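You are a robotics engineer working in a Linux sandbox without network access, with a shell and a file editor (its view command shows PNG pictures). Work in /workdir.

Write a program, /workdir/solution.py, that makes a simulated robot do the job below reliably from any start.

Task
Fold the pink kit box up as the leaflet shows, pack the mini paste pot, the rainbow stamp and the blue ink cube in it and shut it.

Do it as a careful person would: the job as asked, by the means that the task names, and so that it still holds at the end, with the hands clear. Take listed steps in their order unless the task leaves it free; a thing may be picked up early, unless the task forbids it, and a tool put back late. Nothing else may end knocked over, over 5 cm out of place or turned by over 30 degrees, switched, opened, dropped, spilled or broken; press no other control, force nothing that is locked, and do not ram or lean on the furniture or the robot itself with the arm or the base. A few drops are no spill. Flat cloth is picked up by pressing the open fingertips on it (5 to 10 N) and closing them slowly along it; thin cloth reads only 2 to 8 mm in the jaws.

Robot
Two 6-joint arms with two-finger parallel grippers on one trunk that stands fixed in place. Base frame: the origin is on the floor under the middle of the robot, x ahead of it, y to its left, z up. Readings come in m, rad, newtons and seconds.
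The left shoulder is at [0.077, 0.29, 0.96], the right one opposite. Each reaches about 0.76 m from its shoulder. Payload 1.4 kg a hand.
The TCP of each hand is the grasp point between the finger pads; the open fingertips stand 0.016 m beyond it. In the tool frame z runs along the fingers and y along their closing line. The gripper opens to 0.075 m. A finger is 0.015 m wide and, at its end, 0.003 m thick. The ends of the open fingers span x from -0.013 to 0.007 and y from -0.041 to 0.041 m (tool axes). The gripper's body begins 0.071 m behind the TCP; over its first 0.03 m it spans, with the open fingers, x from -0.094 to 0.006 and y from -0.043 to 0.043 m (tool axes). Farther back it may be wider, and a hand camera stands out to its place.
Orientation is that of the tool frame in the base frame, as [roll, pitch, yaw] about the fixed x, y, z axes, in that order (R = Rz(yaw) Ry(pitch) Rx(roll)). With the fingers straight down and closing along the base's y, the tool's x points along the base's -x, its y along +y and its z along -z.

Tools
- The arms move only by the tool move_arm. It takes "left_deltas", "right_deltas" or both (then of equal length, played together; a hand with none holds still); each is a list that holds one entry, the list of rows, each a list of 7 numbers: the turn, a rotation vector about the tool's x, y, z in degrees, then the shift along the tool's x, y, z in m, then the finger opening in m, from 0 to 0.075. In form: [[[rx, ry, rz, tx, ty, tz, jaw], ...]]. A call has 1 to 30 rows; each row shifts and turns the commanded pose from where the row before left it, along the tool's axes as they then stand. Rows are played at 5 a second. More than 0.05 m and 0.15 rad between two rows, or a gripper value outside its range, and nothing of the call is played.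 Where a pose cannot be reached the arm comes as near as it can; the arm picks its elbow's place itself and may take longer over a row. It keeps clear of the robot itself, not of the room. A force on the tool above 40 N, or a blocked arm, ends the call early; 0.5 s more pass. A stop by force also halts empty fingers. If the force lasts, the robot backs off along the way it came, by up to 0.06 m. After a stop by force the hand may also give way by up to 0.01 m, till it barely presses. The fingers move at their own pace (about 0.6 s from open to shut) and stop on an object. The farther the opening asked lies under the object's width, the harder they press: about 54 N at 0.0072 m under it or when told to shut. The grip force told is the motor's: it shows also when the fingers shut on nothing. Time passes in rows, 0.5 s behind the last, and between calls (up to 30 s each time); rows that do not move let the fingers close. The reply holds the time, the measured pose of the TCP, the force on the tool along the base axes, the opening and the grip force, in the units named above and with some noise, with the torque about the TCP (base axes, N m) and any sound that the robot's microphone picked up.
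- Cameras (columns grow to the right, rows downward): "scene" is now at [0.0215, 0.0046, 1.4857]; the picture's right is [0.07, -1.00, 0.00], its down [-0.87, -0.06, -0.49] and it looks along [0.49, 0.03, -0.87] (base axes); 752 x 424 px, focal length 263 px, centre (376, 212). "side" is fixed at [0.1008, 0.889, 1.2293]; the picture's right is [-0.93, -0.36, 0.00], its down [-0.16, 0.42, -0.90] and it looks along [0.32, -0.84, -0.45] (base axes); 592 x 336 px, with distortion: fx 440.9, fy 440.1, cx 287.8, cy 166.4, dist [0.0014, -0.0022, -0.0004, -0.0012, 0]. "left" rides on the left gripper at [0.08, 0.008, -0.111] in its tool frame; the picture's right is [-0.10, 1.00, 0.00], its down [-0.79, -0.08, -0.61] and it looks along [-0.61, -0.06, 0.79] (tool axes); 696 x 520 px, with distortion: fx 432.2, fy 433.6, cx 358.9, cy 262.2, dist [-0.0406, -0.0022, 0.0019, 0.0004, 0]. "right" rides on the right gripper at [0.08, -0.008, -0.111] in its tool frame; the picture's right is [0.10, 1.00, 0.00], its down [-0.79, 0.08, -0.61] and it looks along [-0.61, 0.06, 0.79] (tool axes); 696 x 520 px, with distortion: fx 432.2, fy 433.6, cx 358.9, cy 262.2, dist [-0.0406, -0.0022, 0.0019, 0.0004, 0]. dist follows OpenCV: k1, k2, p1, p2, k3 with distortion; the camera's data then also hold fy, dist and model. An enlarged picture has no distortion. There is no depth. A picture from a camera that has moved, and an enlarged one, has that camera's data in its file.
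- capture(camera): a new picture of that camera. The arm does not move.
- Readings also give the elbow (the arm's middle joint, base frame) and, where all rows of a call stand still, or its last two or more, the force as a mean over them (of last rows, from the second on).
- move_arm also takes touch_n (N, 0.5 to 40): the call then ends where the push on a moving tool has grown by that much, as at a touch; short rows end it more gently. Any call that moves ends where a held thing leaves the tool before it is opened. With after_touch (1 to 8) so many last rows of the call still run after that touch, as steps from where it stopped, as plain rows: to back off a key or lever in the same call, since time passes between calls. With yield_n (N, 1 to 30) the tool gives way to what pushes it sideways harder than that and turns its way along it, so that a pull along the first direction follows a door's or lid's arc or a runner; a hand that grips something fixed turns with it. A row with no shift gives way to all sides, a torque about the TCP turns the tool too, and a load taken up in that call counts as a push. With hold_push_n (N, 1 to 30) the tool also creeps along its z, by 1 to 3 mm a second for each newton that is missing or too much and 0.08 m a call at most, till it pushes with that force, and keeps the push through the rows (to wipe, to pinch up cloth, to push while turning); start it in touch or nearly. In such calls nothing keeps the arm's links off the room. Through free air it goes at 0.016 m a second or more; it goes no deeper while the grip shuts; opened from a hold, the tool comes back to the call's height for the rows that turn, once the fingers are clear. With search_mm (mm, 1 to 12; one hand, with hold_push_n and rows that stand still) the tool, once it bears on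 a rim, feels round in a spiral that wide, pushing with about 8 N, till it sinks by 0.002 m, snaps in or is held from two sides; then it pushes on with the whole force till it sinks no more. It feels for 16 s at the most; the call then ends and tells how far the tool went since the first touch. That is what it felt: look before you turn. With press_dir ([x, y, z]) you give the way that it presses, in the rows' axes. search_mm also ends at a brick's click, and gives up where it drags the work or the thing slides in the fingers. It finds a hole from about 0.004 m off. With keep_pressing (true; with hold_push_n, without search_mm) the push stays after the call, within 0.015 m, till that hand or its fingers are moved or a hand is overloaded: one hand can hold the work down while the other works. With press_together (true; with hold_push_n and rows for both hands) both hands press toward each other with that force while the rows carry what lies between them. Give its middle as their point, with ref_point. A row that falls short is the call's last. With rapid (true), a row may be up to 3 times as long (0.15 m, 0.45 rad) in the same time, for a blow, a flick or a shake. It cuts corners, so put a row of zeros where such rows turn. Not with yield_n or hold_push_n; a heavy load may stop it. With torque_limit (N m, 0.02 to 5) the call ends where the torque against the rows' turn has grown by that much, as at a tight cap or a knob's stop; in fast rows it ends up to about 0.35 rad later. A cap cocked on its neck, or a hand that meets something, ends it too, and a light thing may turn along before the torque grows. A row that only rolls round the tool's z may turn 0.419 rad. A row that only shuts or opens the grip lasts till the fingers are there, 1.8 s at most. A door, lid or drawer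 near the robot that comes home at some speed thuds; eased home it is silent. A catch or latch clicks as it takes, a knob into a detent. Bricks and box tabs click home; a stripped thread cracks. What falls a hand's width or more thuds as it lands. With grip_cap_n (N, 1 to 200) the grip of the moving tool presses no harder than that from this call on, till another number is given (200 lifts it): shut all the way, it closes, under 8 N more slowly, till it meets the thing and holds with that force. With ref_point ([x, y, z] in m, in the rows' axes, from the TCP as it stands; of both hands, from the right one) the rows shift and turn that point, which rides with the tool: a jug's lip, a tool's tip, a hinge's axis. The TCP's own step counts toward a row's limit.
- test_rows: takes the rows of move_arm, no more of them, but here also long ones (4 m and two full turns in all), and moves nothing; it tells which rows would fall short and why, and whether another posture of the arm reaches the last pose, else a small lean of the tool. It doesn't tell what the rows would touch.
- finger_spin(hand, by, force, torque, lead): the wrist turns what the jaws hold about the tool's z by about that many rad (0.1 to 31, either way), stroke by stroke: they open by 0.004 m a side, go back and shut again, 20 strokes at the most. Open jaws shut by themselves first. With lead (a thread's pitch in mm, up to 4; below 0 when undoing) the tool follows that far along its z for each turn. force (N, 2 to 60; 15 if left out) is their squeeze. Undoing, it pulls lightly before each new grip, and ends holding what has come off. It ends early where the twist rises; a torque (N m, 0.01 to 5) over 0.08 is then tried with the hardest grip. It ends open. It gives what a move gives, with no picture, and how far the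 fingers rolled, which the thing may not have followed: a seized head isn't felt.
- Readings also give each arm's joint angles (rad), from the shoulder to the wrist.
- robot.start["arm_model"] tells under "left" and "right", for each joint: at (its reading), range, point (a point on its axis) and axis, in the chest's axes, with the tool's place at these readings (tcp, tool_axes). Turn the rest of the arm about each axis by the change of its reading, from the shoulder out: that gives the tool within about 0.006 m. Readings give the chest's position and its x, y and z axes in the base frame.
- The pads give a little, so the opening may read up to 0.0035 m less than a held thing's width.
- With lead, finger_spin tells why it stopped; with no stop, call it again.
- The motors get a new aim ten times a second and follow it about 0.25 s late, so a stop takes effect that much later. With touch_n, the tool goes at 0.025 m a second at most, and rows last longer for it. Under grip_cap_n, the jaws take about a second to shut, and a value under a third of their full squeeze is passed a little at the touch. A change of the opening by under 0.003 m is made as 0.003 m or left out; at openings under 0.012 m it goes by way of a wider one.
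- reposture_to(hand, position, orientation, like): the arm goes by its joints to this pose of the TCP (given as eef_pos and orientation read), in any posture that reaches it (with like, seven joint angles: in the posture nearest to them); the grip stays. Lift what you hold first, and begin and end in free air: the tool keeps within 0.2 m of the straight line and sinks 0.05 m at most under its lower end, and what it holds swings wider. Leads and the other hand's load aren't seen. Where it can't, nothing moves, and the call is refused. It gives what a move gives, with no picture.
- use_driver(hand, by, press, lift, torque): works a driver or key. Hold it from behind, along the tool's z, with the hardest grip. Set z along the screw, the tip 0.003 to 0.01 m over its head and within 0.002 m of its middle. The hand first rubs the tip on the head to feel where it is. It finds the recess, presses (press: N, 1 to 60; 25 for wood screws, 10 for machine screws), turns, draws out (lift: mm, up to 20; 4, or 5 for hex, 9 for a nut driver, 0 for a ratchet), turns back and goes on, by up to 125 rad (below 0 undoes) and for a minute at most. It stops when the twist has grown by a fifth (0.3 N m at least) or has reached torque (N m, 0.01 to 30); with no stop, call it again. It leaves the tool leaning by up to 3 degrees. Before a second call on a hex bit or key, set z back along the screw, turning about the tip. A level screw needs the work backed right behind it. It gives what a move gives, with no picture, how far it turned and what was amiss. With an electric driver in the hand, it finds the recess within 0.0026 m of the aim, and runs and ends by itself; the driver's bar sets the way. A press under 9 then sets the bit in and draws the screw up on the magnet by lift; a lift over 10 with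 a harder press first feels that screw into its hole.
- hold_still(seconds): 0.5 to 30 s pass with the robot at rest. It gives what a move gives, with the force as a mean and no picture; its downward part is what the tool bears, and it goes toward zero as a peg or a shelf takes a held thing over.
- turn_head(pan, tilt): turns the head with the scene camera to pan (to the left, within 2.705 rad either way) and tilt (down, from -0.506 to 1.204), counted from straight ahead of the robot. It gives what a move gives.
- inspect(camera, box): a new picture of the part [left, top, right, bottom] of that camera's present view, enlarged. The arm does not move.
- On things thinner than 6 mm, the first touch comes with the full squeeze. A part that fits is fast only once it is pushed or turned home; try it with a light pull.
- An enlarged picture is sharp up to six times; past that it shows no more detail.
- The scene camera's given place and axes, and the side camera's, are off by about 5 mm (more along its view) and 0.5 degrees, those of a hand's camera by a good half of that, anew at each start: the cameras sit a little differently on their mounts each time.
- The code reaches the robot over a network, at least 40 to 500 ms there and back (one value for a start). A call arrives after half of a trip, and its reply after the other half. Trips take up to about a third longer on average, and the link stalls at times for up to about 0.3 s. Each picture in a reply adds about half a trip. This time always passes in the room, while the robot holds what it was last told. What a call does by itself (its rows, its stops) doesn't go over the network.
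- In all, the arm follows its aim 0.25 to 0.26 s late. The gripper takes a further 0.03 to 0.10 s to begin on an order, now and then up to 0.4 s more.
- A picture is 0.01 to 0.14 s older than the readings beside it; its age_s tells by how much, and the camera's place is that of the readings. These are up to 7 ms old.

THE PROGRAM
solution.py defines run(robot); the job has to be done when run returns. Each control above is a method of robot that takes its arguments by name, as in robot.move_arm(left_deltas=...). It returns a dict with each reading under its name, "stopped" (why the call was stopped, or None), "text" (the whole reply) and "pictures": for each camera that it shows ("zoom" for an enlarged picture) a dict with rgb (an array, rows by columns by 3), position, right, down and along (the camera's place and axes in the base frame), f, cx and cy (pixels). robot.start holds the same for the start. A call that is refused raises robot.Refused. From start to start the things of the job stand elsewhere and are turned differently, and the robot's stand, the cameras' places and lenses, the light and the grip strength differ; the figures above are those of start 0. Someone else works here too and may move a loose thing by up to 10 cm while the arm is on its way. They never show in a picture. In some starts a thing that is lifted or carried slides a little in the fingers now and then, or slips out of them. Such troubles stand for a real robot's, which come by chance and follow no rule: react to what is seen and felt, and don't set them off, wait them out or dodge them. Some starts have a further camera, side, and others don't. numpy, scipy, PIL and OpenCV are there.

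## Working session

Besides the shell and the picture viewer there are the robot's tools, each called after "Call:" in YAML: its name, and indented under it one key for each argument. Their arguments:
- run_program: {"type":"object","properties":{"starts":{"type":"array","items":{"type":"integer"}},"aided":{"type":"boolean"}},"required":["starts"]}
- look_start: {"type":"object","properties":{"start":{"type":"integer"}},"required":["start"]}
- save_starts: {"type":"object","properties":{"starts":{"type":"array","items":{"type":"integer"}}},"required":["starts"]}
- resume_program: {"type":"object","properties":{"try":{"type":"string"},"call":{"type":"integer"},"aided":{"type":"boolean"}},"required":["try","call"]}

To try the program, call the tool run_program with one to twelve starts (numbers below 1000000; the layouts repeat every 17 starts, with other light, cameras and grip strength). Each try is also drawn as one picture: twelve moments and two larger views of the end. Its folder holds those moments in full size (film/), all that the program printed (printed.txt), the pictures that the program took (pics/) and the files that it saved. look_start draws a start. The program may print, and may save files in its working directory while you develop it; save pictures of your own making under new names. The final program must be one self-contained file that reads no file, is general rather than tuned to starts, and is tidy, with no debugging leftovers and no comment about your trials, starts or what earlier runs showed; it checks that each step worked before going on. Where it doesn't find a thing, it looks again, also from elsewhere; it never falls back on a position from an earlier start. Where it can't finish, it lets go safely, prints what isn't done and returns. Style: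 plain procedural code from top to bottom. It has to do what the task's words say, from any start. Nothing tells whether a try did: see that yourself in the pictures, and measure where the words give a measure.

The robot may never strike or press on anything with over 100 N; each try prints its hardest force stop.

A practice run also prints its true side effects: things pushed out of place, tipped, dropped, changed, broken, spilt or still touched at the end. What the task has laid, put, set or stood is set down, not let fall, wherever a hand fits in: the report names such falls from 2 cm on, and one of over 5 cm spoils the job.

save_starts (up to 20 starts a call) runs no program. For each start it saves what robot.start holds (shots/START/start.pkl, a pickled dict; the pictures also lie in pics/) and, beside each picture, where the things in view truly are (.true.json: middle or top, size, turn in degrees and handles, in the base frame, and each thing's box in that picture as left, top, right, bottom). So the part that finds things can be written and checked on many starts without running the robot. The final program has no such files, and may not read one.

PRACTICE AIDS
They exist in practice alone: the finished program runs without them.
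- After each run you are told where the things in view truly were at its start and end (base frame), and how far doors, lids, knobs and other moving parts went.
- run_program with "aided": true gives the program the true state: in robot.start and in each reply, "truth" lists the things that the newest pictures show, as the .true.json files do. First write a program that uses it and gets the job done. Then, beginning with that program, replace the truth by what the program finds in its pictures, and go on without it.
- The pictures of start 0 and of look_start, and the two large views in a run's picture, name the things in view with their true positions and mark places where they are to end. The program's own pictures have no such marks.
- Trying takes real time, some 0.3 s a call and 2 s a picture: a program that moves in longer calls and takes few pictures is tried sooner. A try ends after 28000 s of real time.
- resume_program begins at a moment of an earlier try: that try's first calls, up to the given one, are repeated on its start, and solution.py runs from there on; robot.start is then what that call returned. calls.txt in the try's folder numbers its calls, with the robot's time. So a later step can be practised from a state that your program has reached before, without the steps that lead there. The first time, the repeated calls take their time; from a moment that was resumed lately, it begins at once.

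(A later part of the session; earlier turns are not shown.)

```bash
cd /workdir; cat dev/core.py dev/ctl.py
```

```text
import numpy as np, cv2, pickle, json, time
from scipy.spatial.transform import Rotation as Ro
from scipy.optimize import least_squares
from scipy.spatial.distance import cdist
np.set_printoptions(precision=4, suppress=True, linewidth=200)
H = ('left', 'right')
S = {}
IDX = [0, 1, 3, 4, 5, 6]
DOWN = np.diag([-1., 1, -1])
X, Y, Z = np.eye(3)
def T(R, p):
    M = np.eye(4); M[:3, :3] = R; M[:3, 3] = p; return M
def inv(M):
    return T(M[:3, :3].T, -M[:3, :3].T @ M[:3, 3])
def tf(M, P):
    return np.asarray(P, float) @ M[:3, :3].T + M[:3, 3]
def rodr(a, t):
    K = np.array([[0, -a[2], a[1]], [a[2], 0, -a[0]], [-a[1], a[0], 0]])
    return np.eye(3) + np.sin(t) * K + (1 - np.cos(t)) * K @ K
def rot(ax, deg):
    return rodr(np.array(ax, float) / np.linalg.norm(ax), np.radians(deg))
def rv(R):
    return cv2.Rodrigues(np.ascontiguousarray(R))[0].ravel()
def Rv(v):
    return cv2.Rodrigues(np.array(v, float))[0]
def pose(r, h):
    return T(Ro.from_euler('xyz', r[h + '_orientation']).as_matrix(), r[h + '_eef_pos'])
def joints(r, h):
    return np.array(r[h + '_joint angles'])[IDX]
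def make_arm(start, h):
    m = start['arm_model'][h]; c = np.array(start['chest position'])
    ax = np.array(m['axis'])[IDX]; ax /= np.linalg.norm(ax, axis=1)[:, None]
    M = T(Ro.from_matrix(np.array(m['tool_axes']).T).as_matrix(), m['tcp'] + c)
    return dict(at=np.array(m['at'])[IDX], rng=np.array(m['range'])[IDX], pt=np.array(m['point'])[IDX] + c, ax=ax, M=M)
def fk(m, q, full=False):
    R = np.eye(3); p = np.zeros(3); P = []; A = []
    for i in range(6):
        P.append(R @ m['pt'][i] + p); A.append(R @ m['ax'][i])
        Ri = rodr(m['ax'][i], q[i] - m['at'][i]); p = p + R @ (m['pt'][i] - Ri @ m['pt'][i]); R = R @ Ri
    M = T(R @ m['M'][:3, :3], R @ m['M'][:3, 3] + p)
    return (M, np.array(P), np.array(A)) if full else M
def ik(m, G, q, n=30):
    q = np.array(q, float)
    for _ in range(n):
        M, P, A = fk(m, q, True)
        e = np.r_[G[:3, 3] - M[:3, 3], 0.2 * rv(G[:3, :3] @ M[:3, :3].T)]
        if np.linalg.norm(e) < 2e-5: break
        J = np.c_[np.cross(A, M[:3, 3] - P), 0.2 * A].T
        d = np.linalg.solve(J.T @ J + 1e-5 * np.eye(6), J.T @ e)
        q = q + d * min(1, 0.5 / np.abs(d).max())
    return q, np.linalg.norm(e)
def margin(m, q):
    return min((q - m['rng'][:, 0]).min(), (m['rng'][:, 1] - q).min())
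def rows(A, B, n, jaw):
    w = rv(A[:3, :3].T @ B[:3, :3]); out = []; P = A
    for i in range(1, n + 1):
        Q = T(A[:3, :3] @ Rv(w * i / n), A[:3, 3] + (B[:3, 3] - A[:3, 3]) * i / n)
        D = inv(P) @ Q; P = Q
        out.append([float(x) for x in (*np.degrees(rv(D[:3, :3])), *D[:3, 3], jaw)])
    return out
def init(robot):
    S['robot'] = robot; S['r'] = robot.start
    S['cmd'] = {h: pose(robot.start, h) for h in H}
    S['jaw'] = {h: robot.start[h + '_finger_gap'] for h in H}
    S['arm'] = {h: make_arm(robot.start, h) for h in H}
def go(step=0.03, turn=0.12, jaw={}, kw={}, **tg):
    n = 1
    for h, B in tg.items():
        A = S['cmd'][h]
        n = max(n, int(np.ceil(np.linalg.norm(B[:3, 3] - A[:3, 3]) / step)), int(np.ceil(np.linalg.norm(rv(A[:3, :3].T @ B[:3, :3])) / turn)))
    S['jaw'].update(jaw)
    rr = {h: rows(S['cmd'][h], B, n, min(0.075, max(0, S['jaw'][h]))) for h, B in tg.items()}
    for i in range(0, n, 30):
        r = S['robot'].move_arm(**{h + '_deltas': [v[i:i + 30]] for h, v in rr.items()}, **kw)
        if r['stopped'] or 'out of reach' in r['text']:
            print('STOPPED', r['stopped'], [l for l in r['text'].split('\n') if 'reach' in l]); break
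    S['cmd'].update(tg); S['r'] = r
    return r
def boxtruth(r):
    t = {a['name']: a for a in r['truth']}; b = t['pink kit box']; a = np.radians(b['yaw'])
    return T(rodr(Z, a), [b['centre'][0], b['centre'][1], 0.738])
# ---- control -----------------------------------------------------------------
BAND = np.radians([0.28, 1.0, 0.75, 0.6, 0.5, 0.45])
TIP = np.array([0.001, 0, 0.016])
PLAY = np.radians([0.15, 0.07, 0.03, 0.07, 0.07, 0.05])
FLEX = np.radians([0, 0.04, 0, 0.3, 0.35, 0])
def flex(m, q):
    M, P, A = fk(m, q, True)
    C = np.array([(P[1] + P[2]) / 2, (P[2] + P[3]) / 2, (P[3] + P[4]) / 2, P[5], tf(M, [-0.04, 0, -0.09])]); W = 9.81 * np.array([1.47, .98, .47, .4, .7])
    g = np.zeros(6)
    for j in (1, 3, 4):
        d = W[j - 1:] @ (C[j - 1:] - P[j]); g[j] = A[j][1] * d[0] - A[j][0] * d[1]
    return FLEX * g
class Trouble(Exception):
    pass
def setup(robot):
    S.update(robot=robot, log=[])
    S['arm'] = {h: make_arm(robot.start, h) for h in H}
    for h in H:
        a = S['arm'][h]
        a.update(nom=dict(a), base=np.eye(4), x=np.zeros(18), cmd=joints(robot.start, h), mount=np.eye(4), up=BAND + PLAY, down=-BAND - PLAY, jaw=min(0.075, robot.start[h + '_finger_gap']), q=joints(robot.start, h))
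    take(robot.start)
    for h in H:
        a = S['arm'][h]; a['aim'] = a['q'].copy()
def take(r):
    S['r'] = r
    for l in r.get('text', '').split('\n'):
        if 'click' in l or 'thud' in l or 'sound' in l: print('HEARD', l)
    for h in H:
        a = S['arm'][h]
        q = ik(a['nom'], pose(r, h), joints(r, h))[0]; a['sag'] = flex(a['nom'], q)
        S['log'].append((h, a['cmd'].copy(), q, np.r_[r[h + '_force'], r[h + '_moment']], r['time_s']))
        a['q'] = q + a['sag'] - PLAY * np.clip(2 * (a['cmd'] - q) / BAND, -1, 1)
def lag(a):
    return a['cmd'] + a['sag'] - a['q']
def here(h):
    a = S['arm'][h]; return fk(a, a['q'])
def aim(h):
    a = S['arm'][h]; return fk(a, a['aim'])
def send(cmds, **kw):
    """cmds: hand -> list of (joint command, jaw)."""
    n = max(len(c) for c in cmds.values())
    cmds = {h: c + [c[-1]] * (n - len(c)) for h, c in cmds.items()}
    out = {h: [] for h in cmds}; last = {h: S['arm'][h]['cmd'] for h in cmds}
    for k in range(n):
        cut = 1
        for h in cmds:
            D = inv(fk(S['arm'][h]['nom'], last[h])) @ fk(S['arm'][h]['nom'], cmds[h][k][0])
            cut = max(cut, int(np.linalg.norm(D[:3, 3]) / 0.047) + 1, int(np.linalg.norm(rv(D[:3, :3])) / 0.14) + 1)
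        for h in cmds:
            out[h] += [(last[h] + (cmds[h][k][0] - last[h]) * i / cut, cmds[h][k][1]) for i in range(1, cut + 1)]
            last[h] = cmds[h][k][0]
    i = 0
    while i < len(out[h]):
        args = {}
        for h in cmds:
            a = S['arm'][h]; P = fk(a['nom'], a['cmd']); rr = []
            for q, jaw in out[h][i:i + 30]:
                Q = fk(a['nom'], q); rr += rows(P, Q, 1, min(0.075, max(0.0, jaw))); P = Q
            args[h + '_deltas'] = [rr]; a['cmd'] = q; a['jaw'] = jaw
        r = S['robot'].move_arm(**args, **kw); take(r); S['calls'] = S.get('calls', 0) + 1
        if r['stopped'] or 'out of reach' in r['text']:
            for h in cmds: a = S['arm'][h]; a['cmd'] = ik(a['nom'], pose(r, h), joints(r, h))[0]
            if 'left the tool' in str(r['stopped']):
                print('STOP', r['stopped']); i += int(r['stopped'].split('row ')[1].split()[0]) - 1
                return send({h: out[h][i:] for h in cmds}, **kw)
            for h in cmds: a = S['arm'][h]; a['aim'] = a['q']; a['push'] = np.zeros(3)
            raise Trouble(str(r['stopped']) + ' ' + ' '.join(l for l in r['text'].split('\n') if 'reach' in l or 'meet' in l))
        i += 30
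    return r
STIFF = np.array([75, 75, 75, 11, 10, 8.])
def jac(a, q, at=TIP):
    M, P, A = fk(a, q, True); return np.cross(A, tf(M, at) - P).T
def lead(a, path, push):
    """Joint commands for a joint path, led by the friction lag and by the push to be exerted."""
    mid, half = (a['up'] + a['down']) / 2, (a['up'] - a['down']) / 2; old = a.get('push', np.zeros(3))
    s = a.get('s', np.zeros(6)) if old.any() else np.clip((lag(a) - mid) / half, -1, 1); prev = a['aim'] if old.any() else a['q']; out = []
    push = np.array(push, float)
    if push.ndim == 1: push = [old + (push - old) * min(1, (k + 1) / min(3, len(path))) for k in range(len(path))]
    for q, F in zip(path, push):
        s = np.clip(s + (q - prev) / (0.12 * half), -1, 1); prev = q
        out.append(np.clip(q - flex(a['nom'], q) + mid + s * half + F @ jac(a, q) / STIFF, a['rng'][:, 0] + 0.004, a['rng'][:, 1] - 0.004))
    a['push'] = np.array(F); a['s'] = s
    return out
def run_joints(paths, jaws={}, learn=False, push={}, **kw):
    cmds = {}
    for h, p in paths.items():
        a = S['arm'][h]; j = np.broadcast_to(jaws.get(h, a['jaw']), len(p))
        cmds[h] = list(zip(lead(a, p, push.get(h, [0, 0, 0])), j)); a['from'] = a['q']; a['aim'] = p[-1]
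    r = send(cmds, **kw)
    if learn:
        for h, p in paths.items():
            a = S['arm'][h]; d = p[-1] - (p[-3] if len(p) > 2 else a['from']); e = np.clip(lag(a), -2.5 * BAND, 2.5 * BAND)
            a['up'] = np.where(d > BAND, a['up'] + 0.25 * (e - a['up']), a['up'])
            a['down'] = np.where(d < -BAND, a['down'] + 0.25 * (e - a['down']), a['down'])
            gap = np.maximum(0, BAND - (a['up'] - a['down'])) / 2; a['up'] = a['up'] + gap; a['down'] = a['down'] - gap
    return r
def between(A, B, t):
    tip = tf(A, TIP) * (1 - t) + tf(B, TIP) * t; R = A[:3, :3] @ Rv(rv(A[:3, :3].T @ B[:3, :3]) * t)
    return T(R, tip - R @ TIP)
def line(step=0.01, turn=5, jaws={}, learn=False, push={}, kw={}, **ways):
    """Straight moves through poses; both hands keep in step from pose to pose."""
    ways = {h: [aim(h)] + (w if isinstance(w, list) else [w]) for h, w in ways.items()}
    n = max(len(w) for w in ways.values()); ways = {h: w + [w[-1]] * (n - len(w)) for h, w in ways.items()}
    paths = {h: [] for h in ways}; q = {h: S['arm'][h]['aim'] for h in ways}
    for k in range(1, n):
        cut = max(max(1, int(np.ceil(np.linalg.norm(tf(w[k], TIP) - tf(w[k - 1], TIP)) / step - 1e-6)), int(np.ceil(np.degrees(np.linalg.norm(rv(w[k][:3, :3].T @ w[k - 1][:3, :3]))) / turn - 1e-6))) for w in ways.values())
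        for i in range(1, cut + 1):
            for h, w in ways.items():
                a = S['arm'][h]; q[h], e = ik(a, between(w[k - 1], w[k], i / cut), q[h])
                if e > 1e-3 or margin(a, q[h]) < 0: raise Trouble('%s hand cannot reach %s' % (h, np.degrees(q[h]).round()))
                paths[h].append(q[h])
    return run_joints(paths, jaws, learn, push, **kw)
def solve(h, G, q=None):
    a = S['arm'][h]
    if q is None:
        d = tf(G, [-0.044, 0, -0.17]) - a['pt'][0]; yaw = np.arctan2(d[1], d[0]) * a['ax'][0][2]
        for roll in (0, 1.5, -1.5):
            q, e = ik(a, G, [yaw, 0.8, 1.8, 0.5, 1.57, roll])
            if e < 1e-4 and margin(a, q) > 0: break
    else: q, e = ik(a, G, q)
    return q, (margin(a, q) if e < 1e-4 else -1)
def swing(jaws={}, **goals):
    paths = {}
    for h, G in goals.items():
        a = S['arm'][h]; q, m = solve(h, G) if np.ndim(G) == 2 else (G, 1)
        if m < 0: raise Trouble('%s hand cannot reach' % h)
        n = int(np.abs(q - a['aim']).max() / 0.08) + 1
        paths[h] = [a['aim'] + (q - a['aim']) * i / n for i in range(1, n + 1)]
    return run_joints(paths, jaws, True)
def miss(h):
    return tf(here(h), TIP) - tf(aim(h), TIP)
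def settle(*hands, tol=0.0008, tries=6):
    for _ in range(tries):
        cmds = {}
        for h in hands:
            a = S['arm'][h]
            if np.linalg.norm(miss(h)) < tol: continue
            M, P, A = fk(a, a['q'], True); J = np.cross(A, tf(M, TIP) - P).T
            e = a['aim'] - a['q']; e = e + np.linalg.solve(J.T @ J + 0.003 * np.eye(6), J.T @ (-miss(h) - J @ e))
            best = None
            for pick in ([0], [1], [2], [3], [4], [0, 1], [0, 2], [0, 3], [1, 4], [2, 4], [3, 4], [1, 2], [1, 3], [2, 3], [0, 1, 2], [0, 1, 3], [0, 2, 3], [1, 2, 4], [1, 3, 4], [2, 3, 4]):
                w = 0.03; d = np.zeros(6); e = a['aim'] - a['q']
                d[pick] = np.linalg.solve(J[:, pick].T @ J[:, pick] + w * w * np.eye(len(pick)), J[:, pick].T @ -miss(h) + w * w * e[pick])
                cost = np.sum((J @ d + miss(h)) ** 2) + w * w * np.sum((d - e) ** 2) + np.sum((np.linalg.norm(J[:, pick], axis=0) * 0.14 * BAND[pick]) ** 2)
                if best is None or cost < best[0]: best = cost, d
            d = best[1]; now = lag(a)
            cmds[h] = [(a['q'] - a['sag'] + d + np.where(d > 0, np.maximum(now, 0.9 * a['up']), np.where(d < 0, np.minimum(now, 0.9 * a['down']), 0.6 * now)), a['jaw'])]
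        if not cmds: break
        send(cmds)
def tool(point, way, side, at=TIP):
    """Pose with tool point `at` on `point`, fingers along `way`, tool x as near `side` as may be."""
    z = np.array(way, float) / np.linalg.norm(way); x = np.array(side, float) - z * np.dot(side, z); x /= np.linalg.norm(x)
    R = np.array([x, np.cross(z, x), z]).T
    return T(R, np.array(point) - R @ at)
def shift(M, d):
    return T(M[:3, :3], M[:3, 3] + d)
def snap(camera):
    r = S['robot'].capture(camera=camera); p = dict(r['pictures'][camera]); p['camera'] = camera; p['truth'] = r.get('truth'); S['calls'] = S.get('calls', 0) + 1
    p['q'] = {h: S['arm'][h]['q'].copy() for h in H}; p['gap'] = {h: S['r'][h + '_finger_gap'] for h in H}
    return p
def nominal_mount(h):
    s = 1 if h == 'left' else -1
    return T(Ro.from_matrix(np.array([[-.0975 * s, .995, 0], [-.787, -.077 * s, -.612], [-.609, -.06 * s, .791]]).T).as_matrix(), [.08, .0075 * s, -.1113])
def eye(p):
    h = p['camera']
    if h not in H: return campose(p)
    a = S['arm'][h]; return fk(a, p['q'][h]) @ nominal_mount(h) @ a['mount']
def row(a, b, n=5):
    return np.linspace(a, b, n)
HAND = np.vstack([part for s in (1, -1) for part in (row([0.003, 0, 0.013, 0.004], [0.003, s * 0.022, -0.06, 0.004]), row([-0.003, 0, 0.013, 0.004], [-0.09, s * 0.022, -0.06, 0.004]),
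                                                    row([-0.085, s * 0.034, -0.08, 0.01], [-0.003, s * 0.034, -0.08, 0.01]))] +
                 [row([-0.044, 0, -0.1, 0.029], [-0.044, 0, -0.19, 0.029]), [[0.0895, 0, -0.122, 0.018], [0.05, 0, -0.122, 0.012], [0.015, 0, -0.122, 0.014]]])
SPREAD = np.outer(np.repeat([0.5, 0, -0.5, 0], [10, 5, 10, 13]), [0, 1, 0, 0])
def hand_balls(jaw):
    return HAND + SPREAD * np.asarray(jaw)[..., None, None]
TIPS = [0, 5, 15, 20]
def beam_gap(G, jaw):
    b = hand_balls(jaw); P = tf(G, b[:, :3])
    return (np.linalg.norm(np.maximum(0, np.c_[P[:, 0] - 0.15, P[:, 2] - 0.85, 0.798 - P[:, 2]]), axis=1) - b[:, 3]).min() - 0.015
def grip(**jaws):
    return send({h: [(S['arm'][h]['cmd'], j)] for h, j in jaws.items()})
def force(h, at=TIP):
    """Force that the hand exerts, judged by how far the joints lag behind their command."""
    a = S['arm'][h]; t = STIFF * (lag(a) - (a['up'] + a['down']) / 2 - a.get('s', 0) * (a['up'] - a['down']) / 2); w = 1 / (STIFF * BAND)
    return np.linalg.lstsq(jac(a, a['q'], at).T * w[:, None], t * w, rcond=None)[0]
```

```bash
cd /workdir; cat dev/geo.py
```

```text
# ---- geometry of arms, hands and box ------------------------------------------
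WRIST = np.array([-0.044, 0, -0.166])
def arm_angles(m, G):
    """Plain geometric angles that put the tool at the poses G, and the arm's joint centres."""
    W = G[..., :3, :3] @ WRIST + G[..., :3, 3]; x, z = G[..., :3, 0], G[..., :3, 2]
    psi = np.arctan2(W[..., 1] - m['pt'][0][1], W[..., 0] - m['pt'][0][0]); o = 0 * psi
    u = np.stack([np.cos(psi), np.sin(psi), o], -1); n = np.cross(Z, u)
    gam = np.arctan2((z * u).sum(-1), z[..., 2]) % (2 * np.pi) - np.pi / 2
    e = np.cos(gam)[..., None] * u - np.sin(gam)[..., None] * Z; a5 = np.cross(e, n)
    shoulder = np.r_[m['pt'][0][:2], m['pt'][1][2]] + 0.02 * u; J4 = W - 0.0742 * e; d = J4 - shoulder
    L1, L2 = np.linalg.norm(np.diff(m['pt'][1:4], axis=0), axis=1); D = np.linalg.norm(d, axis=-1)
    dip = np.arctan2(-d[..., 2], (d * u).sum(-1))
    al = dip - np.arccos(np.clip((L1 ** 2 + D ** 2 - L2 ** 2) / (2 * L1 * D), -1, 1)); be = dip + np.arccos(np.clip((L2 ** 2 + D ** 2 - L1 ** 2) / (2 * L2 * D), -1, 1))
    elbow = shoulder + L1 * (np.cos(al)[..., None] * u - np.sin(al)[..., None] * Z)
    ang = np.stack([psi, al, be - al, gam - be, np.arcsin(np.clip((z * n).sum(-1), -1, 1)), np.arctan2((x * np.cross(z, a5)).sum(-1), (x * a5).sum(-1))], -1)
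    return ang, np.stack([shoulder, elbow, J4, J4 + 0.05 * a5, W + 0.05 * a5, W], -2), np.stack([Z + 0 * u, n, n, n, a5, z], -2)
def quick_ik(h, G):
    """Joint angles for many poses at once, their least distance from a joint limit, and the joint centres."""
    m = S['arm'][h]['nom']
    if 'zero' not in m:
        ang, _, axes = arm_angles(m, m['M']); m['sign'] = np.sign((axes * m['ax']).sum(1)); m['zero'] = m['at'] - m['sign'] * ang
    ang, centres, _ = arm_angles(m, inv(S['arm'][h]['base']) @ G); mid = m['rng'].mean(1)
    q = (m['sign'] * ang + m['zero'] - S['arm'][h]['x'][:6] - mid + np.pi) % (2 * np.pi) - np.pi + mid
    room = np.minimum(q - m['rng'][:, 0], m['rng'][:, 1] - q); room[..., 2] = np.minimum(room[..., 2], ang[..., 2] - 0.3); room[..., 4] -= 0.15
    return q, room.min(-1), centres
# ---- the box: panels in the flat blank's frame (x across, y toward the lid) ------
CARD = 0.0015
def both(half):
    return half + [(-x, y) for x, y in half[::-1]]
PANELS = {'floor': (None, (0, 0), (0, 1), both([(.081, -.0845), (.081, .0845)])),
          'front wall': ('floor', (0, -.0845), (0, -1), both([(.082, -.1366), (.082, -.0845)])),
          'wall top': ('front wall', (0, -.1366), (0, -1), both([(.079, -.1413), (.079, -.1366)])),
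          'inner wall': ('wall top', (0, -.1413), (0, -1), both([(.076, -.1918), (.0788, -.1413)])),
          'back wall': ('floor', (0, .0845), (0, 1), both([(.082, .0845), (.082, .1369)])),
          'lid': ('back wall', (0, .1369), (0, 1), both([(.0775, .1369), (.0775, .299)])),
          'flap': ('lid', (0, .299), (0, 1), both([(.073, .299), (.0615, .3422)]))}
for s, w in ((-1, 'left '), (1, 'right ')):
    for name, parent, at, out, shape in (
            ('side', 'floor', (.081, 0), (s, 0), [(.081, -.0826), (.1332, -.0826), (.1332, .0826), (.081, .0826)]),
            ('front ear', w + 'side', (.1075, -.0822), (0, -1), [(.0832, -.1418), (.1215, -.1418), (.1318, -.1218), (.1318, -.0822), (.0832, -.0822)]),
            ('back ear', w + 'side', (.1075, .0822), (0, 1), [(.0832, .0822), (.1318, .0822), (.1318, .119), (.1215, .139), (.0832, .139)]),
            ('lid wing', 'lid', (.0775, .218), (s, 0), [(.0775, .141), (.087, .1432), (.0955, .149), (.1045, .161), (.1222, .19), (.1222, .2758), (.0775, .2932)])):
        PANELS[w + name] = (parent, (s * at[0], at[1]), out, [(s * x, y) for x, y in shape][::s])
def turns(axis, deg):
    """Rotation matrices about one axis for an array of angles."""
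    K = np.cross(np.eye(3), np.array(axis, float) / np.linalg.norm(axis)); t = np.radians(deg)[..., None, None]
    return np.eye(3) + np.sin(t) * K + (1 - np.cos(t)) * (K @ K)
def poses(R, p, at=(0, 0, 0)):
    """Poses with the rotations R whose own point `at` lies on p."""
    p = p - (R @ np.array(at, float)[..., None])[..., 0]; G = np.zeros(p.shape[:-1] + (4, 4))
    G[..., :3, :3] = R; G[..., :3, 3] = p; G[..., 3, 3] = 1
    return G
def fold(name, deg):
    """The turn of a panel about its crease, in its parent's flat frame."""
    at = np.r_[PANELS[name][1], CARD / 2]
    return poses(turns(np.cross(np.r_[PANELS[name][2], 0], Z), deg), at, at)
def frames(B, ang):
    F = {'floor': B}
    for name, panel in list(PANELS.items())[1:]:
        F[name] = F[panel[0]] @ fold(name, ang[name])
    return F
def samples(shape):
    c = np.array(shape); pts = [a + (b - a) * t for a, b in zip(c, np.roll(c, 1, 0)) for t in np.arange(0, 1, 0.009 / np.linalg.norm(b - a))]
    pts += [(x, y) for x in np.arange(c[:, 0].min() + 0.01, c[:, 0].max(), 0.013) for y in np.arange(c[:, 1].min() + 0.01, c[:, 1].max(), 0.013)
            if cv2.pointPolygonTest(np.float32(c), (x, y), True) > 0.004]
    return np.c_[pts, np.full(len(pts), CARD / 2)]
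DOTS = {name: samples(panel[3]) for name, panel in PANELS.items()}
POT = 'mini paste pot'
SIZES = {POT: (0.04, 0.04, 0.028), 'rainbow stamp': (0.045, 0.035, 0.022), 'blue ink cube': (0.035, 0.035, 0.02)}
def rim(name):
    """The outline of a thing's foot."""
    return (turns(Z, np.arange(0, 360, 22.5)) @ X)[:, :2] * 0.02 if name == POT else np.array(both([(0.5, -0.5), (0.5, 0.5)])) * SIZES[name][:2]
DOTS.update({name: np.vstack([samples(rim(name)) + z * size[2] * Z for z in (0.4, 1)]) for name, size in SIZES.items()})
def cloud(skip=(), B=None, ang={}):
    """Points on the box (with some angles changed, some panels left out) and on the loose things."""
    F = {**frames(S['B'] if B is None else B, {**S['ang'], **ang}), **S['things']}
    return np.vstack([tf(F[n], DOTS[n]) for n in F if n not in skip] + [[0, 0, 0]])
# ---- clearance ---------------------------------------------------------------------
def hand_distance(P, jaw):
    """Distance (never too great) from points in the tool's frame to the gripper."""
    x, y, z = P[..., 0], np.abs(P[..., 1]), P[..., 2]; v = y - jaw / 2
    back = np.minimum(-0.729 * (x + 0.004) + 0.684 * (z - 0.016), -0.353 * (x + 0.05) + 0.936 * (z + 0.033))
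    wide = np.linalg.norm(np.maximum(0, [x - 0.006, np.maximum(z - 0.016, -0.071 - z), np.maximum(-v, 0.94 * (v - np.interp(z, [-0.057, -0.013, 0.016], [0.022, 0.006, 0.003])))]), axis=0)
    finger = np.maximum(wide, np.maximum(back, -0.095 - x))
    plate = np.linalg.norm(np.maximum(0, [np.abs(x + 0.044) - 0.05, y - 0.045, np.abs(z + 0.079) - 0.009]), axis=0)
    motor = np.linalg.norm([x + 0.044, y, np.maximum(0, np.abs(z + 0.145) - 0.04)], axis=0) - 0.031
    camera = np.linalg.norm([np.maximum(0, np.abs(x - 0.03) - 0.06), y, z + 0.122], axis=0) - np.interp(x, [0.05, 0.08], [0.016, 0.024])
    return np.minimum(np.minimum(finger, plate), np.minimum(motor, camera))
def hand_gap(G, jaw, P):
    return hand_distance((P - G[..., None, :3, 3]) @ G[..., :3, :3], jaw).min(-1)
def arm_balls(G, centres, jaw):
    """Balls (x, y, z, radius) that cover a hand, then its arm."""
    b = hand_balls(jaw); out = [np.concatenate([b[..., :3] @ np.swapaxes(G[..., :3, :3], -1, -2) + G[..., None, :3, 3], np.broadcast_to(HAND[:, 3:], G.shape[:-2] + (len(HAND), 1))], -1)]
    for i, n, r in ((0, 3, 0.055), (1, 6, 0.042), (2, 1, 0.04), (3, 2, 0.038), (4, 1, 0.036)):
        c = centres[..., i, None, :] + (centres[..., i + 1, None, :] - centres[..., i, None, :]) * (np.arange(1, n + 1) / n)[:, None]
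        out.append(np.concatenate([c, np.full(c.shape[:-1] + (1,), r)], -1))
    return np.concatenate(out, -2)
def swept(h, G, jaw):
    return arm_balls(G, quick_ik(h, G)[2], jaw).reshape(-1, 4)
def other(h):
    return 'left' if h == 'right' else 'right'
def room_gap(h, q, G, b):
    """Clearance of an arm's balls from the robot's beam (truly, and as the robot reckons), the table and what stands round the board."""
    r = b[..., 3]; u, v, z = np.moveaxis(tf(inv(S['board']), b[..., :3]), -1, 0)
    off = ((fkb(S['arm'][h]['nom'], q.reshape(-1, 6)).reshape(G.shape) - G) @ [0, 0, -0.07, 1])[..., None, :]
    beam = np.minimum(*[np.linalg.norm(np.maximum(0, [c[..., 0] - 0.15, c[..., 2] - 0.85, 0.798 - c[..., 2]]), axis=0) - r - m for c, m in ((b, 0.004), (b + off, 0.015))])
    leaflet = np.maximum(np.maximum(0.2 + 0.35 * z - u, z - 0.27), np.maximum(v - 0.32, -0.38 - v)) - r
    tins = np.maximum(np.maximum(0.42 - np.abs(v), z - 0.04), 0.02 - u) - r
    table = np.where(np.isin(np.arange(r.shape[-1]), TIPS), 1, z - r + 0.004)
    return np.minimum.reduce([beam, leaflet, tins, table, v + 0.6 - r]).min(-1)
def ball_gap(a, b):
    return (cdist(a[:, :3], b[:, :3]) - a[:, 3:] - b[:, 3]).min()
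def gaps(h, G, balls, jaw, near, rival):
    """Least clearance of a motion from the points `near` (one set, or one for each pose) and from the other arm."""
    sets = near if isinstance(near, list) else [near] * len(G); gap = 1
    for g, b, P, jaw in zip(G, balls, sets, np.broadcast_to(jaw, len(G))):
        close = P[np.linalg.norm(P - tf(g, [-0.02, 0, -0.08]), axis=1) < 0.17]
        gap = min(gap, hand_gap(g, jaw, close) if len(close) else 1, (cdist(b[-10:, :3], P[::3]) - b[-10:, 3:]).min())
    return gap, ball_gap(balls.reshape(-1, 4), rival) if len(rival) else 1
def best(h, G, jaw, cost=0, near=None, need=0.004, rival=None, tries=150):
    """Index and score of the best of the motions G (candidates by poses); the score is infinite if none will do."""
    q, room, centres = quick_ik(h, G); room = room.min(1); score = cost + 6 * np.maximum(0, 0.35 - room)
    ok = np.flatnonzero((room > 0.07) & (np.abs(np.diff(q, axis=1)).max((1, 2), initial=0) < 2) & np.isfinite(score))
    ok = ok[np.argsort(score[ok])[:1500]]; balls = arm_balls(G[ok], centres[ok], jaw); fixed = room_gap(h, q[ok], G[ok], balls).min(1)
    score = score[ok] + 40 * np.maximum(0, 0.015 - fixed) + np.where(fixed < 0.003, np.inf, 0)
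    near = cloud() if near is None else near; found = (0, np.inf)
    if rival is None: rival = swept(other(h), aim(other(h)), S['arm'][other(h)]['jaw'])
    for n, i in enumerate(np.argsort(score)):
        if score[i] >= found[1] or (n > tries and found[1] < np.inf): break
        gap, apart = gaps(h, G[ok[i]], balls[i], jaw, near, rival)
        total = score[i] + 100 * max(0, need + 0.008 - gap) + 40 * max(0, 0.05 - apart)
        if gap >= need and apart > 0.022 and total < found[1]: found = (ok[i], total)
    return found
def choose(what, h, G, *args, **kw):
    i, score = best(h, G, *args, **kw)
    if score == np.inf: raise Trouble('the %s hand finds no way to %s' % (h, what))
    note(what, h, '%.2f' % score)
    return i
def grid(*axes):
    return [a.ravel() for a in np.meshgrid(*[np.array(a, float) for a in axes])]
def stances(most, step=12):
    """Rotations of a tool that leans up to `most` degrees from straight down, any way round; and their lean."""
    a, b, roll = grid(np.arange(-5, 6) * step, np.arange(-5, 6) * step, np.arange(0, 360, 30)); lean = np.hypot(a, b); k = lean <= most
    return Ro.from_rotvec(np.c_[a, b, 0 * a][k], degrees=True).as_matrix() @ turns(Z, roll[k]) @ DOWN, lean[k]
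def backed(G, d):
    """The poses drawn back along their fingers."""
    return G @ T(np.eye(3), [0, 0, -d])
def moved(G, d):
    return poses(G[..., :3, :3], G[..., :3, 3] + d)
```

```bash
cd /workdir; cat dev/act.py
```

```text
# ---- moves -----------------------------------------------------------------------------
def posture(h, G):
    a = S['arm'][h]; return ik(a, G, quick_ik(h, G)[0])[0]
def joint_path(qs):
    out = []
    for a, b in zip(qs[:-1], qs[1:]):
        n = int(np.abs(b - a).max() / 0.08) + 1; out += [a + (b - a) * i / n for i in range(1, n + 1)] + [b]
    return np.array(out[:-1])
def travel(h, G, jaw=None, skip=()):
    """Swing through free air to the pose G, by way of higher poses where something stands between."""
    a = S['arm'][h]; A = aim(h); jaw = a['jaw'] if jaw is None else jaw; near = cloud(skip); rival = swept(other(h), aim(other(h)), S['arm'][other(h)]['jaw'])
    def above(M):
        C = np.array([moved(poses(R, M[:3, 3]), [dx, 0, dz] + back * (REST[h][:3, 3] - M[:3, 3])) for dz in (0.05, 0.11, 0.18) for back, dx in ((0, 0), (0.3, 0), (0, 0.05))
                      for R in (M[:3, :3], M[:3, :3] @ Rv(rv(M[:3, :3].T @ DOWN) / 2))] + [REST[h]])
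        q, room, _ = quick_ik(h, C)
        return [[]] + [[v] for v in q[room > 0.07]]
    ways = [np.array([a['aim']] + u + v + [posture(h, G)]) for u in above(A) for v in above(G)]
    length = [np.abs(np.diff(w, axis=0) * [2, 2, 2, 1, 1, 0.5]).max(1).sum() + 0.1 * len(w) for w in ways]; found = (None, np.inf)
    for i in np.argsort(length):
        if length[i] >= found[1]: break
        Q = joint_path(ways[i]); P = fkb(a, Q); balls = arm_balls(P, quick_ik(h, P)[2], jaw)
        fixed = min(room_gap(h, Q, P, balls).min(), balls[:, TIPS, 2].min() - S['board'][2, 3] - 0.004)
        if fixed < 0.002: continue
        gap, apart = gaps(h, P, balls, jaw, near, rival)
        score = length[i] + 200 * max(0, 0.02 - min(gap, apart / 2)) + 50 * max(0, 0.012 - fixed)
        if gap > 0.003 and apart > 0.02 and score < found[1]: found = (Q, score)
    if found[0] is None: raise Trouble('the %s hand finds no free way' % h)
    if jaw < a['jaw'] - 0.003: grip(**{h: jaw})
    run_joints({h: list(found[0])}, {h: jaw}, True)
def leave(h, skip=()):
    """Draw a hand away from the box along the freest straight line."""
    A = aim(h); jaw = S['arm'][h]['jaw']; near = cloud(skip)
    a, b, d = grid([-0.8, -0.4, 0, 0.4, 0.8], [-0.8, -0.4, 0, 0.4, 0.8], [0.05, 0.08]); way = np.c_[a, b, -np.ones(len(a))] @ A[:3, :3].T
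    way = np.vstack([way, way + Z]); way *= np.r_[d, d][:, None] / np.linalg.norm(way, axis=1)[:, None]
    G = moved(A, way[:, None] * np.array([0.15, 0.3, 0.5, 0.75, 1])[:, None]); gap = hand_gap(G, jaw, near[np.linalg.norm(near - A[:3, 3], axis=1) < 0.25])
    cost = (np.maximum(0, [0.004, 0.006, 0.01, 0.015, 0.025] - gap) * [600, 400, 200, 100, 100]).sum(1) + np.where(way[:, 2] < 0, np.inf, 0) + 0.3 * np.tile(np.hypot(a, b), 2)
    line(**{h: G[choose('draw back', h, G, jaw, cost, need=-0.01, near=near), -1]})
def rest(h):
    if np.abs(aim(h) - REST[h]).max() > 0.01: travel(h, REST[h])
REST = {'left': T(DOWN, [0.25, 0.46, 1.0]), 'right': T(DOWN, [0.25, -0.33, 1.0])}
def on_board(P):
    """How far the points lie inside the board's rim."""
    return (BOARD - np.abs(tf(inv(S['board']), P)[..., :2])).min(-1)
BOARD = np.array([0.16, 0.4])
def crease(name):
    """A point on a panel's crease, the way out from it, the way along it, and the panel's width; all in the flat frame."""
    _, at, out, shape = PANELS[name]; width = ((np.array(shape) - at) @ out).max(); out = np.r_[out, 0]
    return np.r_[at, CARD / 2], out, np.cross(out, Z), width
def pin_plan(h, name, rival, states=()):
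    """Where shut fingers best hold a flat panel down, clear of the other arm's coming motion."""
    R, lean = stances(49); at, out, along, _ = crease(name)
    s, r, k = grid(np.arange(-2, 3) * 0.025, np.arange(-2, 3) * 0.025 if name == 'floor' else [0.02, 0.028], range(len(R))); k = k.astype(int)
    P = tf(panel_path(name, [state()])[0], at + s[:, None] * along + r[:, None] * out + CARD / 2 * Z); G = poses(R[k], P + 0.003 * Z, BALL); G = np.stack([moved(G, 0.075 * Z), G], 1)
    apart = cdist(G[:, 1, :3, :3] @ [-0.03, 0, -0.11] + G[:, 1, :3, 3], rival[::3, :3]).min(1) if len(rival) else 1
    cost = lean[k] / 40 + 6 * np.hypot(s, r) + 25 * np.maximum(0, 0.17 - apart) + np.where(on_board(P) < 0.012, np.inf, 0)
    i, score = best(h, G, 0, cost, [cloud([name]), np.vstack([cloud([name], *s) for s in [state(), *states]])], rival=rival)
    return G[i], score
def with_pin(hands, G, jaw, cost, near, states=(), name='floor'):
    """The best of the motions G that leaves the other hand room to hold the box down: score, hand, index and the other hand's poses."""
    found = (np.inf, None, 0, None); body = (G[:, G.shape[1] // 2] @ [-0.044, 0, -0.15, 1])[:, 1] - S['B'][1, 3]
    for h in hands:
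        across = np.maximum(0, 0.15 + body * (1 if h == 'right' else -1)); tried = set()
        for shy in (2, 12, 40):
            i, score = best(h, G, jaw, cost + shy * across, near, 0.002, [], 30); score -= shy * across[i]
            if score >= found[0] or i in tried: continue
            P, more = pin_plan(other(h), name, swept(h, G[i], jaw), states); tried.add(i)
            if score + more < found[0]: found = (score + more, h, i, P)
    return found
def pin(h, G, force=16):
    travel(h, G[0], 0); line(**{h: moved(G[1], 0.008 * Z)}, step=0.02); line(**{h: G[1]}, step=0.004)
    line(**{h: [G[1]] * 3}, push={h: -force * Z})
def unpin(h):
    line(**{h: [aim(h)] * 3}); line(**{h: moved(aim(h), 0.075 * Z)}, step=0.02)
BALL = np.array([0.001, 0, 0.0125])
def pinches(name, along, depth, slant):
    """Grips on a panel's faces, in the flat frame: `along` its crease, `depth` from it, fingers at a slant; both ways round."""
    at, out, axis, _ = crease(name); along, depth, slant, flip = grid(along, depth, slant, [0, 180])
    R = turns(Z, slant) @ np.array([axis, Z, -out]).T @ turns(Z, flip)
    return poses(R, at + along[:, None] * axis + depth[:, None] * out), along, depth, slant
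def state(B=None, ang={}):
    return (S['B'] if B is None else B), {**S['ang'], **ang}
def panel_path(name, states):
    return np.array([frames(B, ang)[name] for B, ang in states])
def hold_motions(name, states, grips):
    """Motions that take a panel as it now is and bring it through the states, and the points that they have to keep clear of."""
    states = [state()] + states; G = panel_path(name, states) @ grips[:, None]
    return np.concatenate([backed(G[:, :1], 0.05), G], 1), [cloud(FRONT if name in FRONT else [name], *s) for s in states[:1] + states]
def can_follow(h, states):
    name, held = S['held'][h]; G, near = hold_motions(name, states, held[None])
    return best(h, G[:, 1:], 0.006, 0, near[1:], 0.001)[1] < 6
def grasp(h, name, G):
    travel(h, backed(G, 0.05), 0.026); line(**{h: backed(G, 0.035)}); settle(h, tol=0.0015); line(**{h: G}, step=0.007); settle(h, tol=0.0015)
    grip(**{h: 0}); took(h, name)
def hold(walls, states):
    """Have one of the walls in a grip that can bring the box through the states; a grip that will not do is changed."""
    for h in list(S['held']):
        if can_follow(h, states): return h
        let_go(h); rest(h); look()
    found = (np.inf,)
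    for wall in walls:
        grips, cost = wall_grips(wall); G, near = hold_motions(wall, states, grips)
        for h in H:
            i, score = best(h, G, 0.012, cost, near, 0.002, [])
            if score < found[0]: found = (score, h, wall, G[i, 1])
    if found[0] == np.inf: raise Trouble('no hand finds a grip on the ' + walls[0])
    note('hold', *found[:3]); rest(other(found[1])); grasp(*found[1:])
    return found[1]
def follow(states, push={}, step=0.012, turn=4):
    """Bring the box through the states with the hands that hold it."""
    ways = {h: [] for h in S['held']}
    for B, ang in states:
        n = int(max(abs(ang[k] - S['ang'][k]) for k in ang) / 8 + np.degrees(np.linalg.norm(rv(B[:3, :3].T @ S['B'][:3, :3]))) / 8) + 1
        mid = [(T(S['B'][:3, :3] @ Rv(rv(S['B'][:3, :3].T @ B[:3, :3]) * t), S['B'][:3, 3] * (1 - t) + B[:3, 3] * t), {k: S['ang'][k] * (1 - t) + ang[k] * t for k in ang}) for t in np.arange(1, n + 1) / n]
        for h, (name, held) in S['held'].items(): ways[h] += list(panel_path(name, mid) @ held)
        S['B'], S['ang'] = B, dict(ang)
    line(step=step, turn=turn, push=push, **ways)
def let_go(h):
    name = S['held'].pop(h)[0]; line(**{h: [aim(h)] * 2}); grip(**{h: 0.024}); leave(h)
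def dwell(seconds):
    if not S.get('fake'): take(S['robot'].hold_still(seconds=seconds)); S['calls'] += 1
def bear(h, push, way):
    """Add to a hand's push until its fingertip has truly come as far along `way` as it is aimed."""
    for _ in range(4):
        short = -miss(h) @ way
        if abs(short) < 0.001: break
        push = push + way * np.clip(200 * short + 0.5 * np.sign(short), -2, 2); line(**{h: [aim(h)] * 2}, push={h: push})
    return push
KEPT = 0.58
def spring(name, deg, kept=0.52):
    """The moment with which a crease resists being folded to these angles."""
    at, _, axis, _ = crease(name)
    return 0.7 * np.ptp(np.array(PANELS[name][3]) @ axis[:2]) * np.radians(deg - np.maximum(S['ang'][name], kept * deg))
def unit(v):
    return v / np.maximum(1e-9, np.linalg.norm(v, axis=-1, keepdims=True))
def dot(a, b):
    return (a * b).sum(-1, keepdims=True)
def sweep_plans(name, end):
    """Motions in which shut fingers come down beside a panel and push it round to `end`: first by its edge, then by its face."""
    at, out, axis, width = crease(name); deg = np.linspace(S['ang'][name], end, 9); states = [state(ang={name: a}) for a in deg]; F = panel_path(name, states)
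    R, lean = stances(37); ear = 'ear' in name; upper = np.sign(F[0, 2, :3] @ axis)
    s, k = grid([0.007 * upper] if ear else np.arange(-1, 2) * 0.015 + (0.012 * out[0] if 'wing' in name else 0) * -1 if 'side' not in name else np.arange(-3, 4) * 0.02, range(len(R))); k = k.astype(int); R, lean = R[k], lean[k]
    edge = np.einsum('sij,nj->nsi', F[:, :3, :3], at + width * out + s[:, None] * axis) + F[:, :3, 3]
    u, n, axis = F[:, :3, :3] @ out, F[:, :3, 2], F[0, :3, :3] @ axis; up = -R[:, None, :, 2]; rides = (dot(up, n) > 0) & (not ear)
    shaft = np.where(rides, unit(up - axis * dot(up, axis)), u); way = np.cross(axis, shaft)
    slope = np.maximum(0, -dot(R[:, None, :, 0], way)); ball = edge - (0.018 if ear else 0.012) * shaft - (0.005 + 0.017 * slope * (rides | ear)) * way
    ball[..., 2] = np.maximum(ball[..., 2], S['B'][2, 3] + 0.0065)
    start = ball[:, :1] - 0.012 * unit(way[:, :1] * [1, 1, 0])
    G = poses(R[:, None], np.concatenate([start + 0.05 * up, start, ball], 1), BALL)
    steep = np.degrees(np.arccos(dot(way, n)[..., 0].clip(-1, 1)))
    cost = lean / 40 + 4 * np.abs(s) + np.maximum(0, steep.max(1) - 55) / 12 + 3 * slope.max((1, 2)) + 3 * slope[:, -1, 0]
    if ear: cost = cost + 5 * np.maximum(0, dot(up, n)[..., 0]).max(1)
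    lever = dot(np.where(rides, edge, ball) - tf(F[0], at), np.cross(way, axis))
    return G, cost, way * (spring(name, deg)[:, None] / np.maximum(lever, 0.025)), way, states
def sweep(name, end, seconds):
    """Fold a panel well past its place and keep it there a while, as the other hand holds the floor down."""
    G, cost, push, way, states = sweep_plans(name, end); some = [0, 1, 4, 7, 10]
    near = [cloud()] * 2 + [cloud([name], *states[j - 2]) for j in some[2:]]
    found = with_pin(H, G[:, some], 0, cost, near, states[-1:])
    if found[0] == np.inf: raise Trouble('the hands find no way to fold the ' + name)
    score, h, i, P = found; G, push, g = G[i], push[i], other(h); note('sweep', name, h, score)
    if S.get('dry'): S['ang'][name] = KEPT * end; return
    rest(g); travel(h, G[0], 0); pin(g, P)
    line(**{h: G[1]}); settle(h, tol=0.0015); line(**{h: list(G[2:])}, step=1, push={h: push}); rep(h, 'end')
    bear(h, push[-1], way[i, -1]); rep(h, 'borne'); dwell(seconds)
    back = [j for j in range(7, -1, -1) if states[j + 1][1][name] > KEPT * end - 8]
    line(**{h: list(G[2:][back])}, step=1, push={h: push[back] * np.linspace(0.7, 0, len(back))[:, None]})
    S['ang'][name] = KEPT * end; line(**{h: backed(aim(h), 0.045)}, step=0.015); unpin(g); rest(h); rest(g); rep(h, 'swept')
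def raised(name, deg, wall):
    """The state in which a panel lies where it is and the rest of the box is turned up about its crease; a held side stays upright."""
    ang = {**S['ang'], name: deg}; B = frames(S['B'], S['ang'])[name] @ inv(frames(np.eye(4), ang)[name])
    if wall.endswith('side') and name.endswith('side'): ang[wall] = 75 - 0.8 * deg
    return moved(B, max(0, S['board'][2, 3] - tf(B, DOTS['floor'])[:, 2].min()) * Z), ang
def prefold(name, walls, deg=46):
    """Give a flat panel its first bend: one hand holds it down while the other lifts the rest of the box by a wall."""
    def plan(hands, wall, grips, cost):
        states = [raised(name, a, wall) for a in np.linspace(S['ang'][name], deg, 7)]; G, near = hold_motions(wall, states[3::3], grips)
        score, h, i, P = with_pin(hands, G, 0.012, cost, near, states[3::3], name)
        return score, h, wall, G[i, 1], P, states
    plans = [plan([h], wall, held[None], np.zeros(1)) for h, (wall, held) in S['held'].items()]
    if not plans or plans[0][0] > 7:
        for h in list(S['held']): let_go(h); rest(h); look()
        plans = [plan(H, wall, *wall_grips(wall)) for wall in walls]
    score, h, wall, G, P, states = min(plans, key=lambda p: p[0]); g = other(h); kept = 0.52 * deg; note('prefold', name, h, wall, score)
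    if score == np.inf: raise Trouble('the hands find no way to lift the ' + name)
    if S.get('dry'): S['ang'][name] = kept; return
    rest(g)
    if h not in S['held']: grasp(h, wall, G)
    pin(g, P); follow(states); rep(h, 'raised'); dwell(2)
    follow([s for s in states[-2::-1] if s[1][name] > kept] + [raised(name, kept, wall)]); unpin(g); rest(g)
    follow([(B, {**ang, name: kept}) for B, ang in states[::-1] if ang[name] < kept]); rep(h, 'down')
    return h
```

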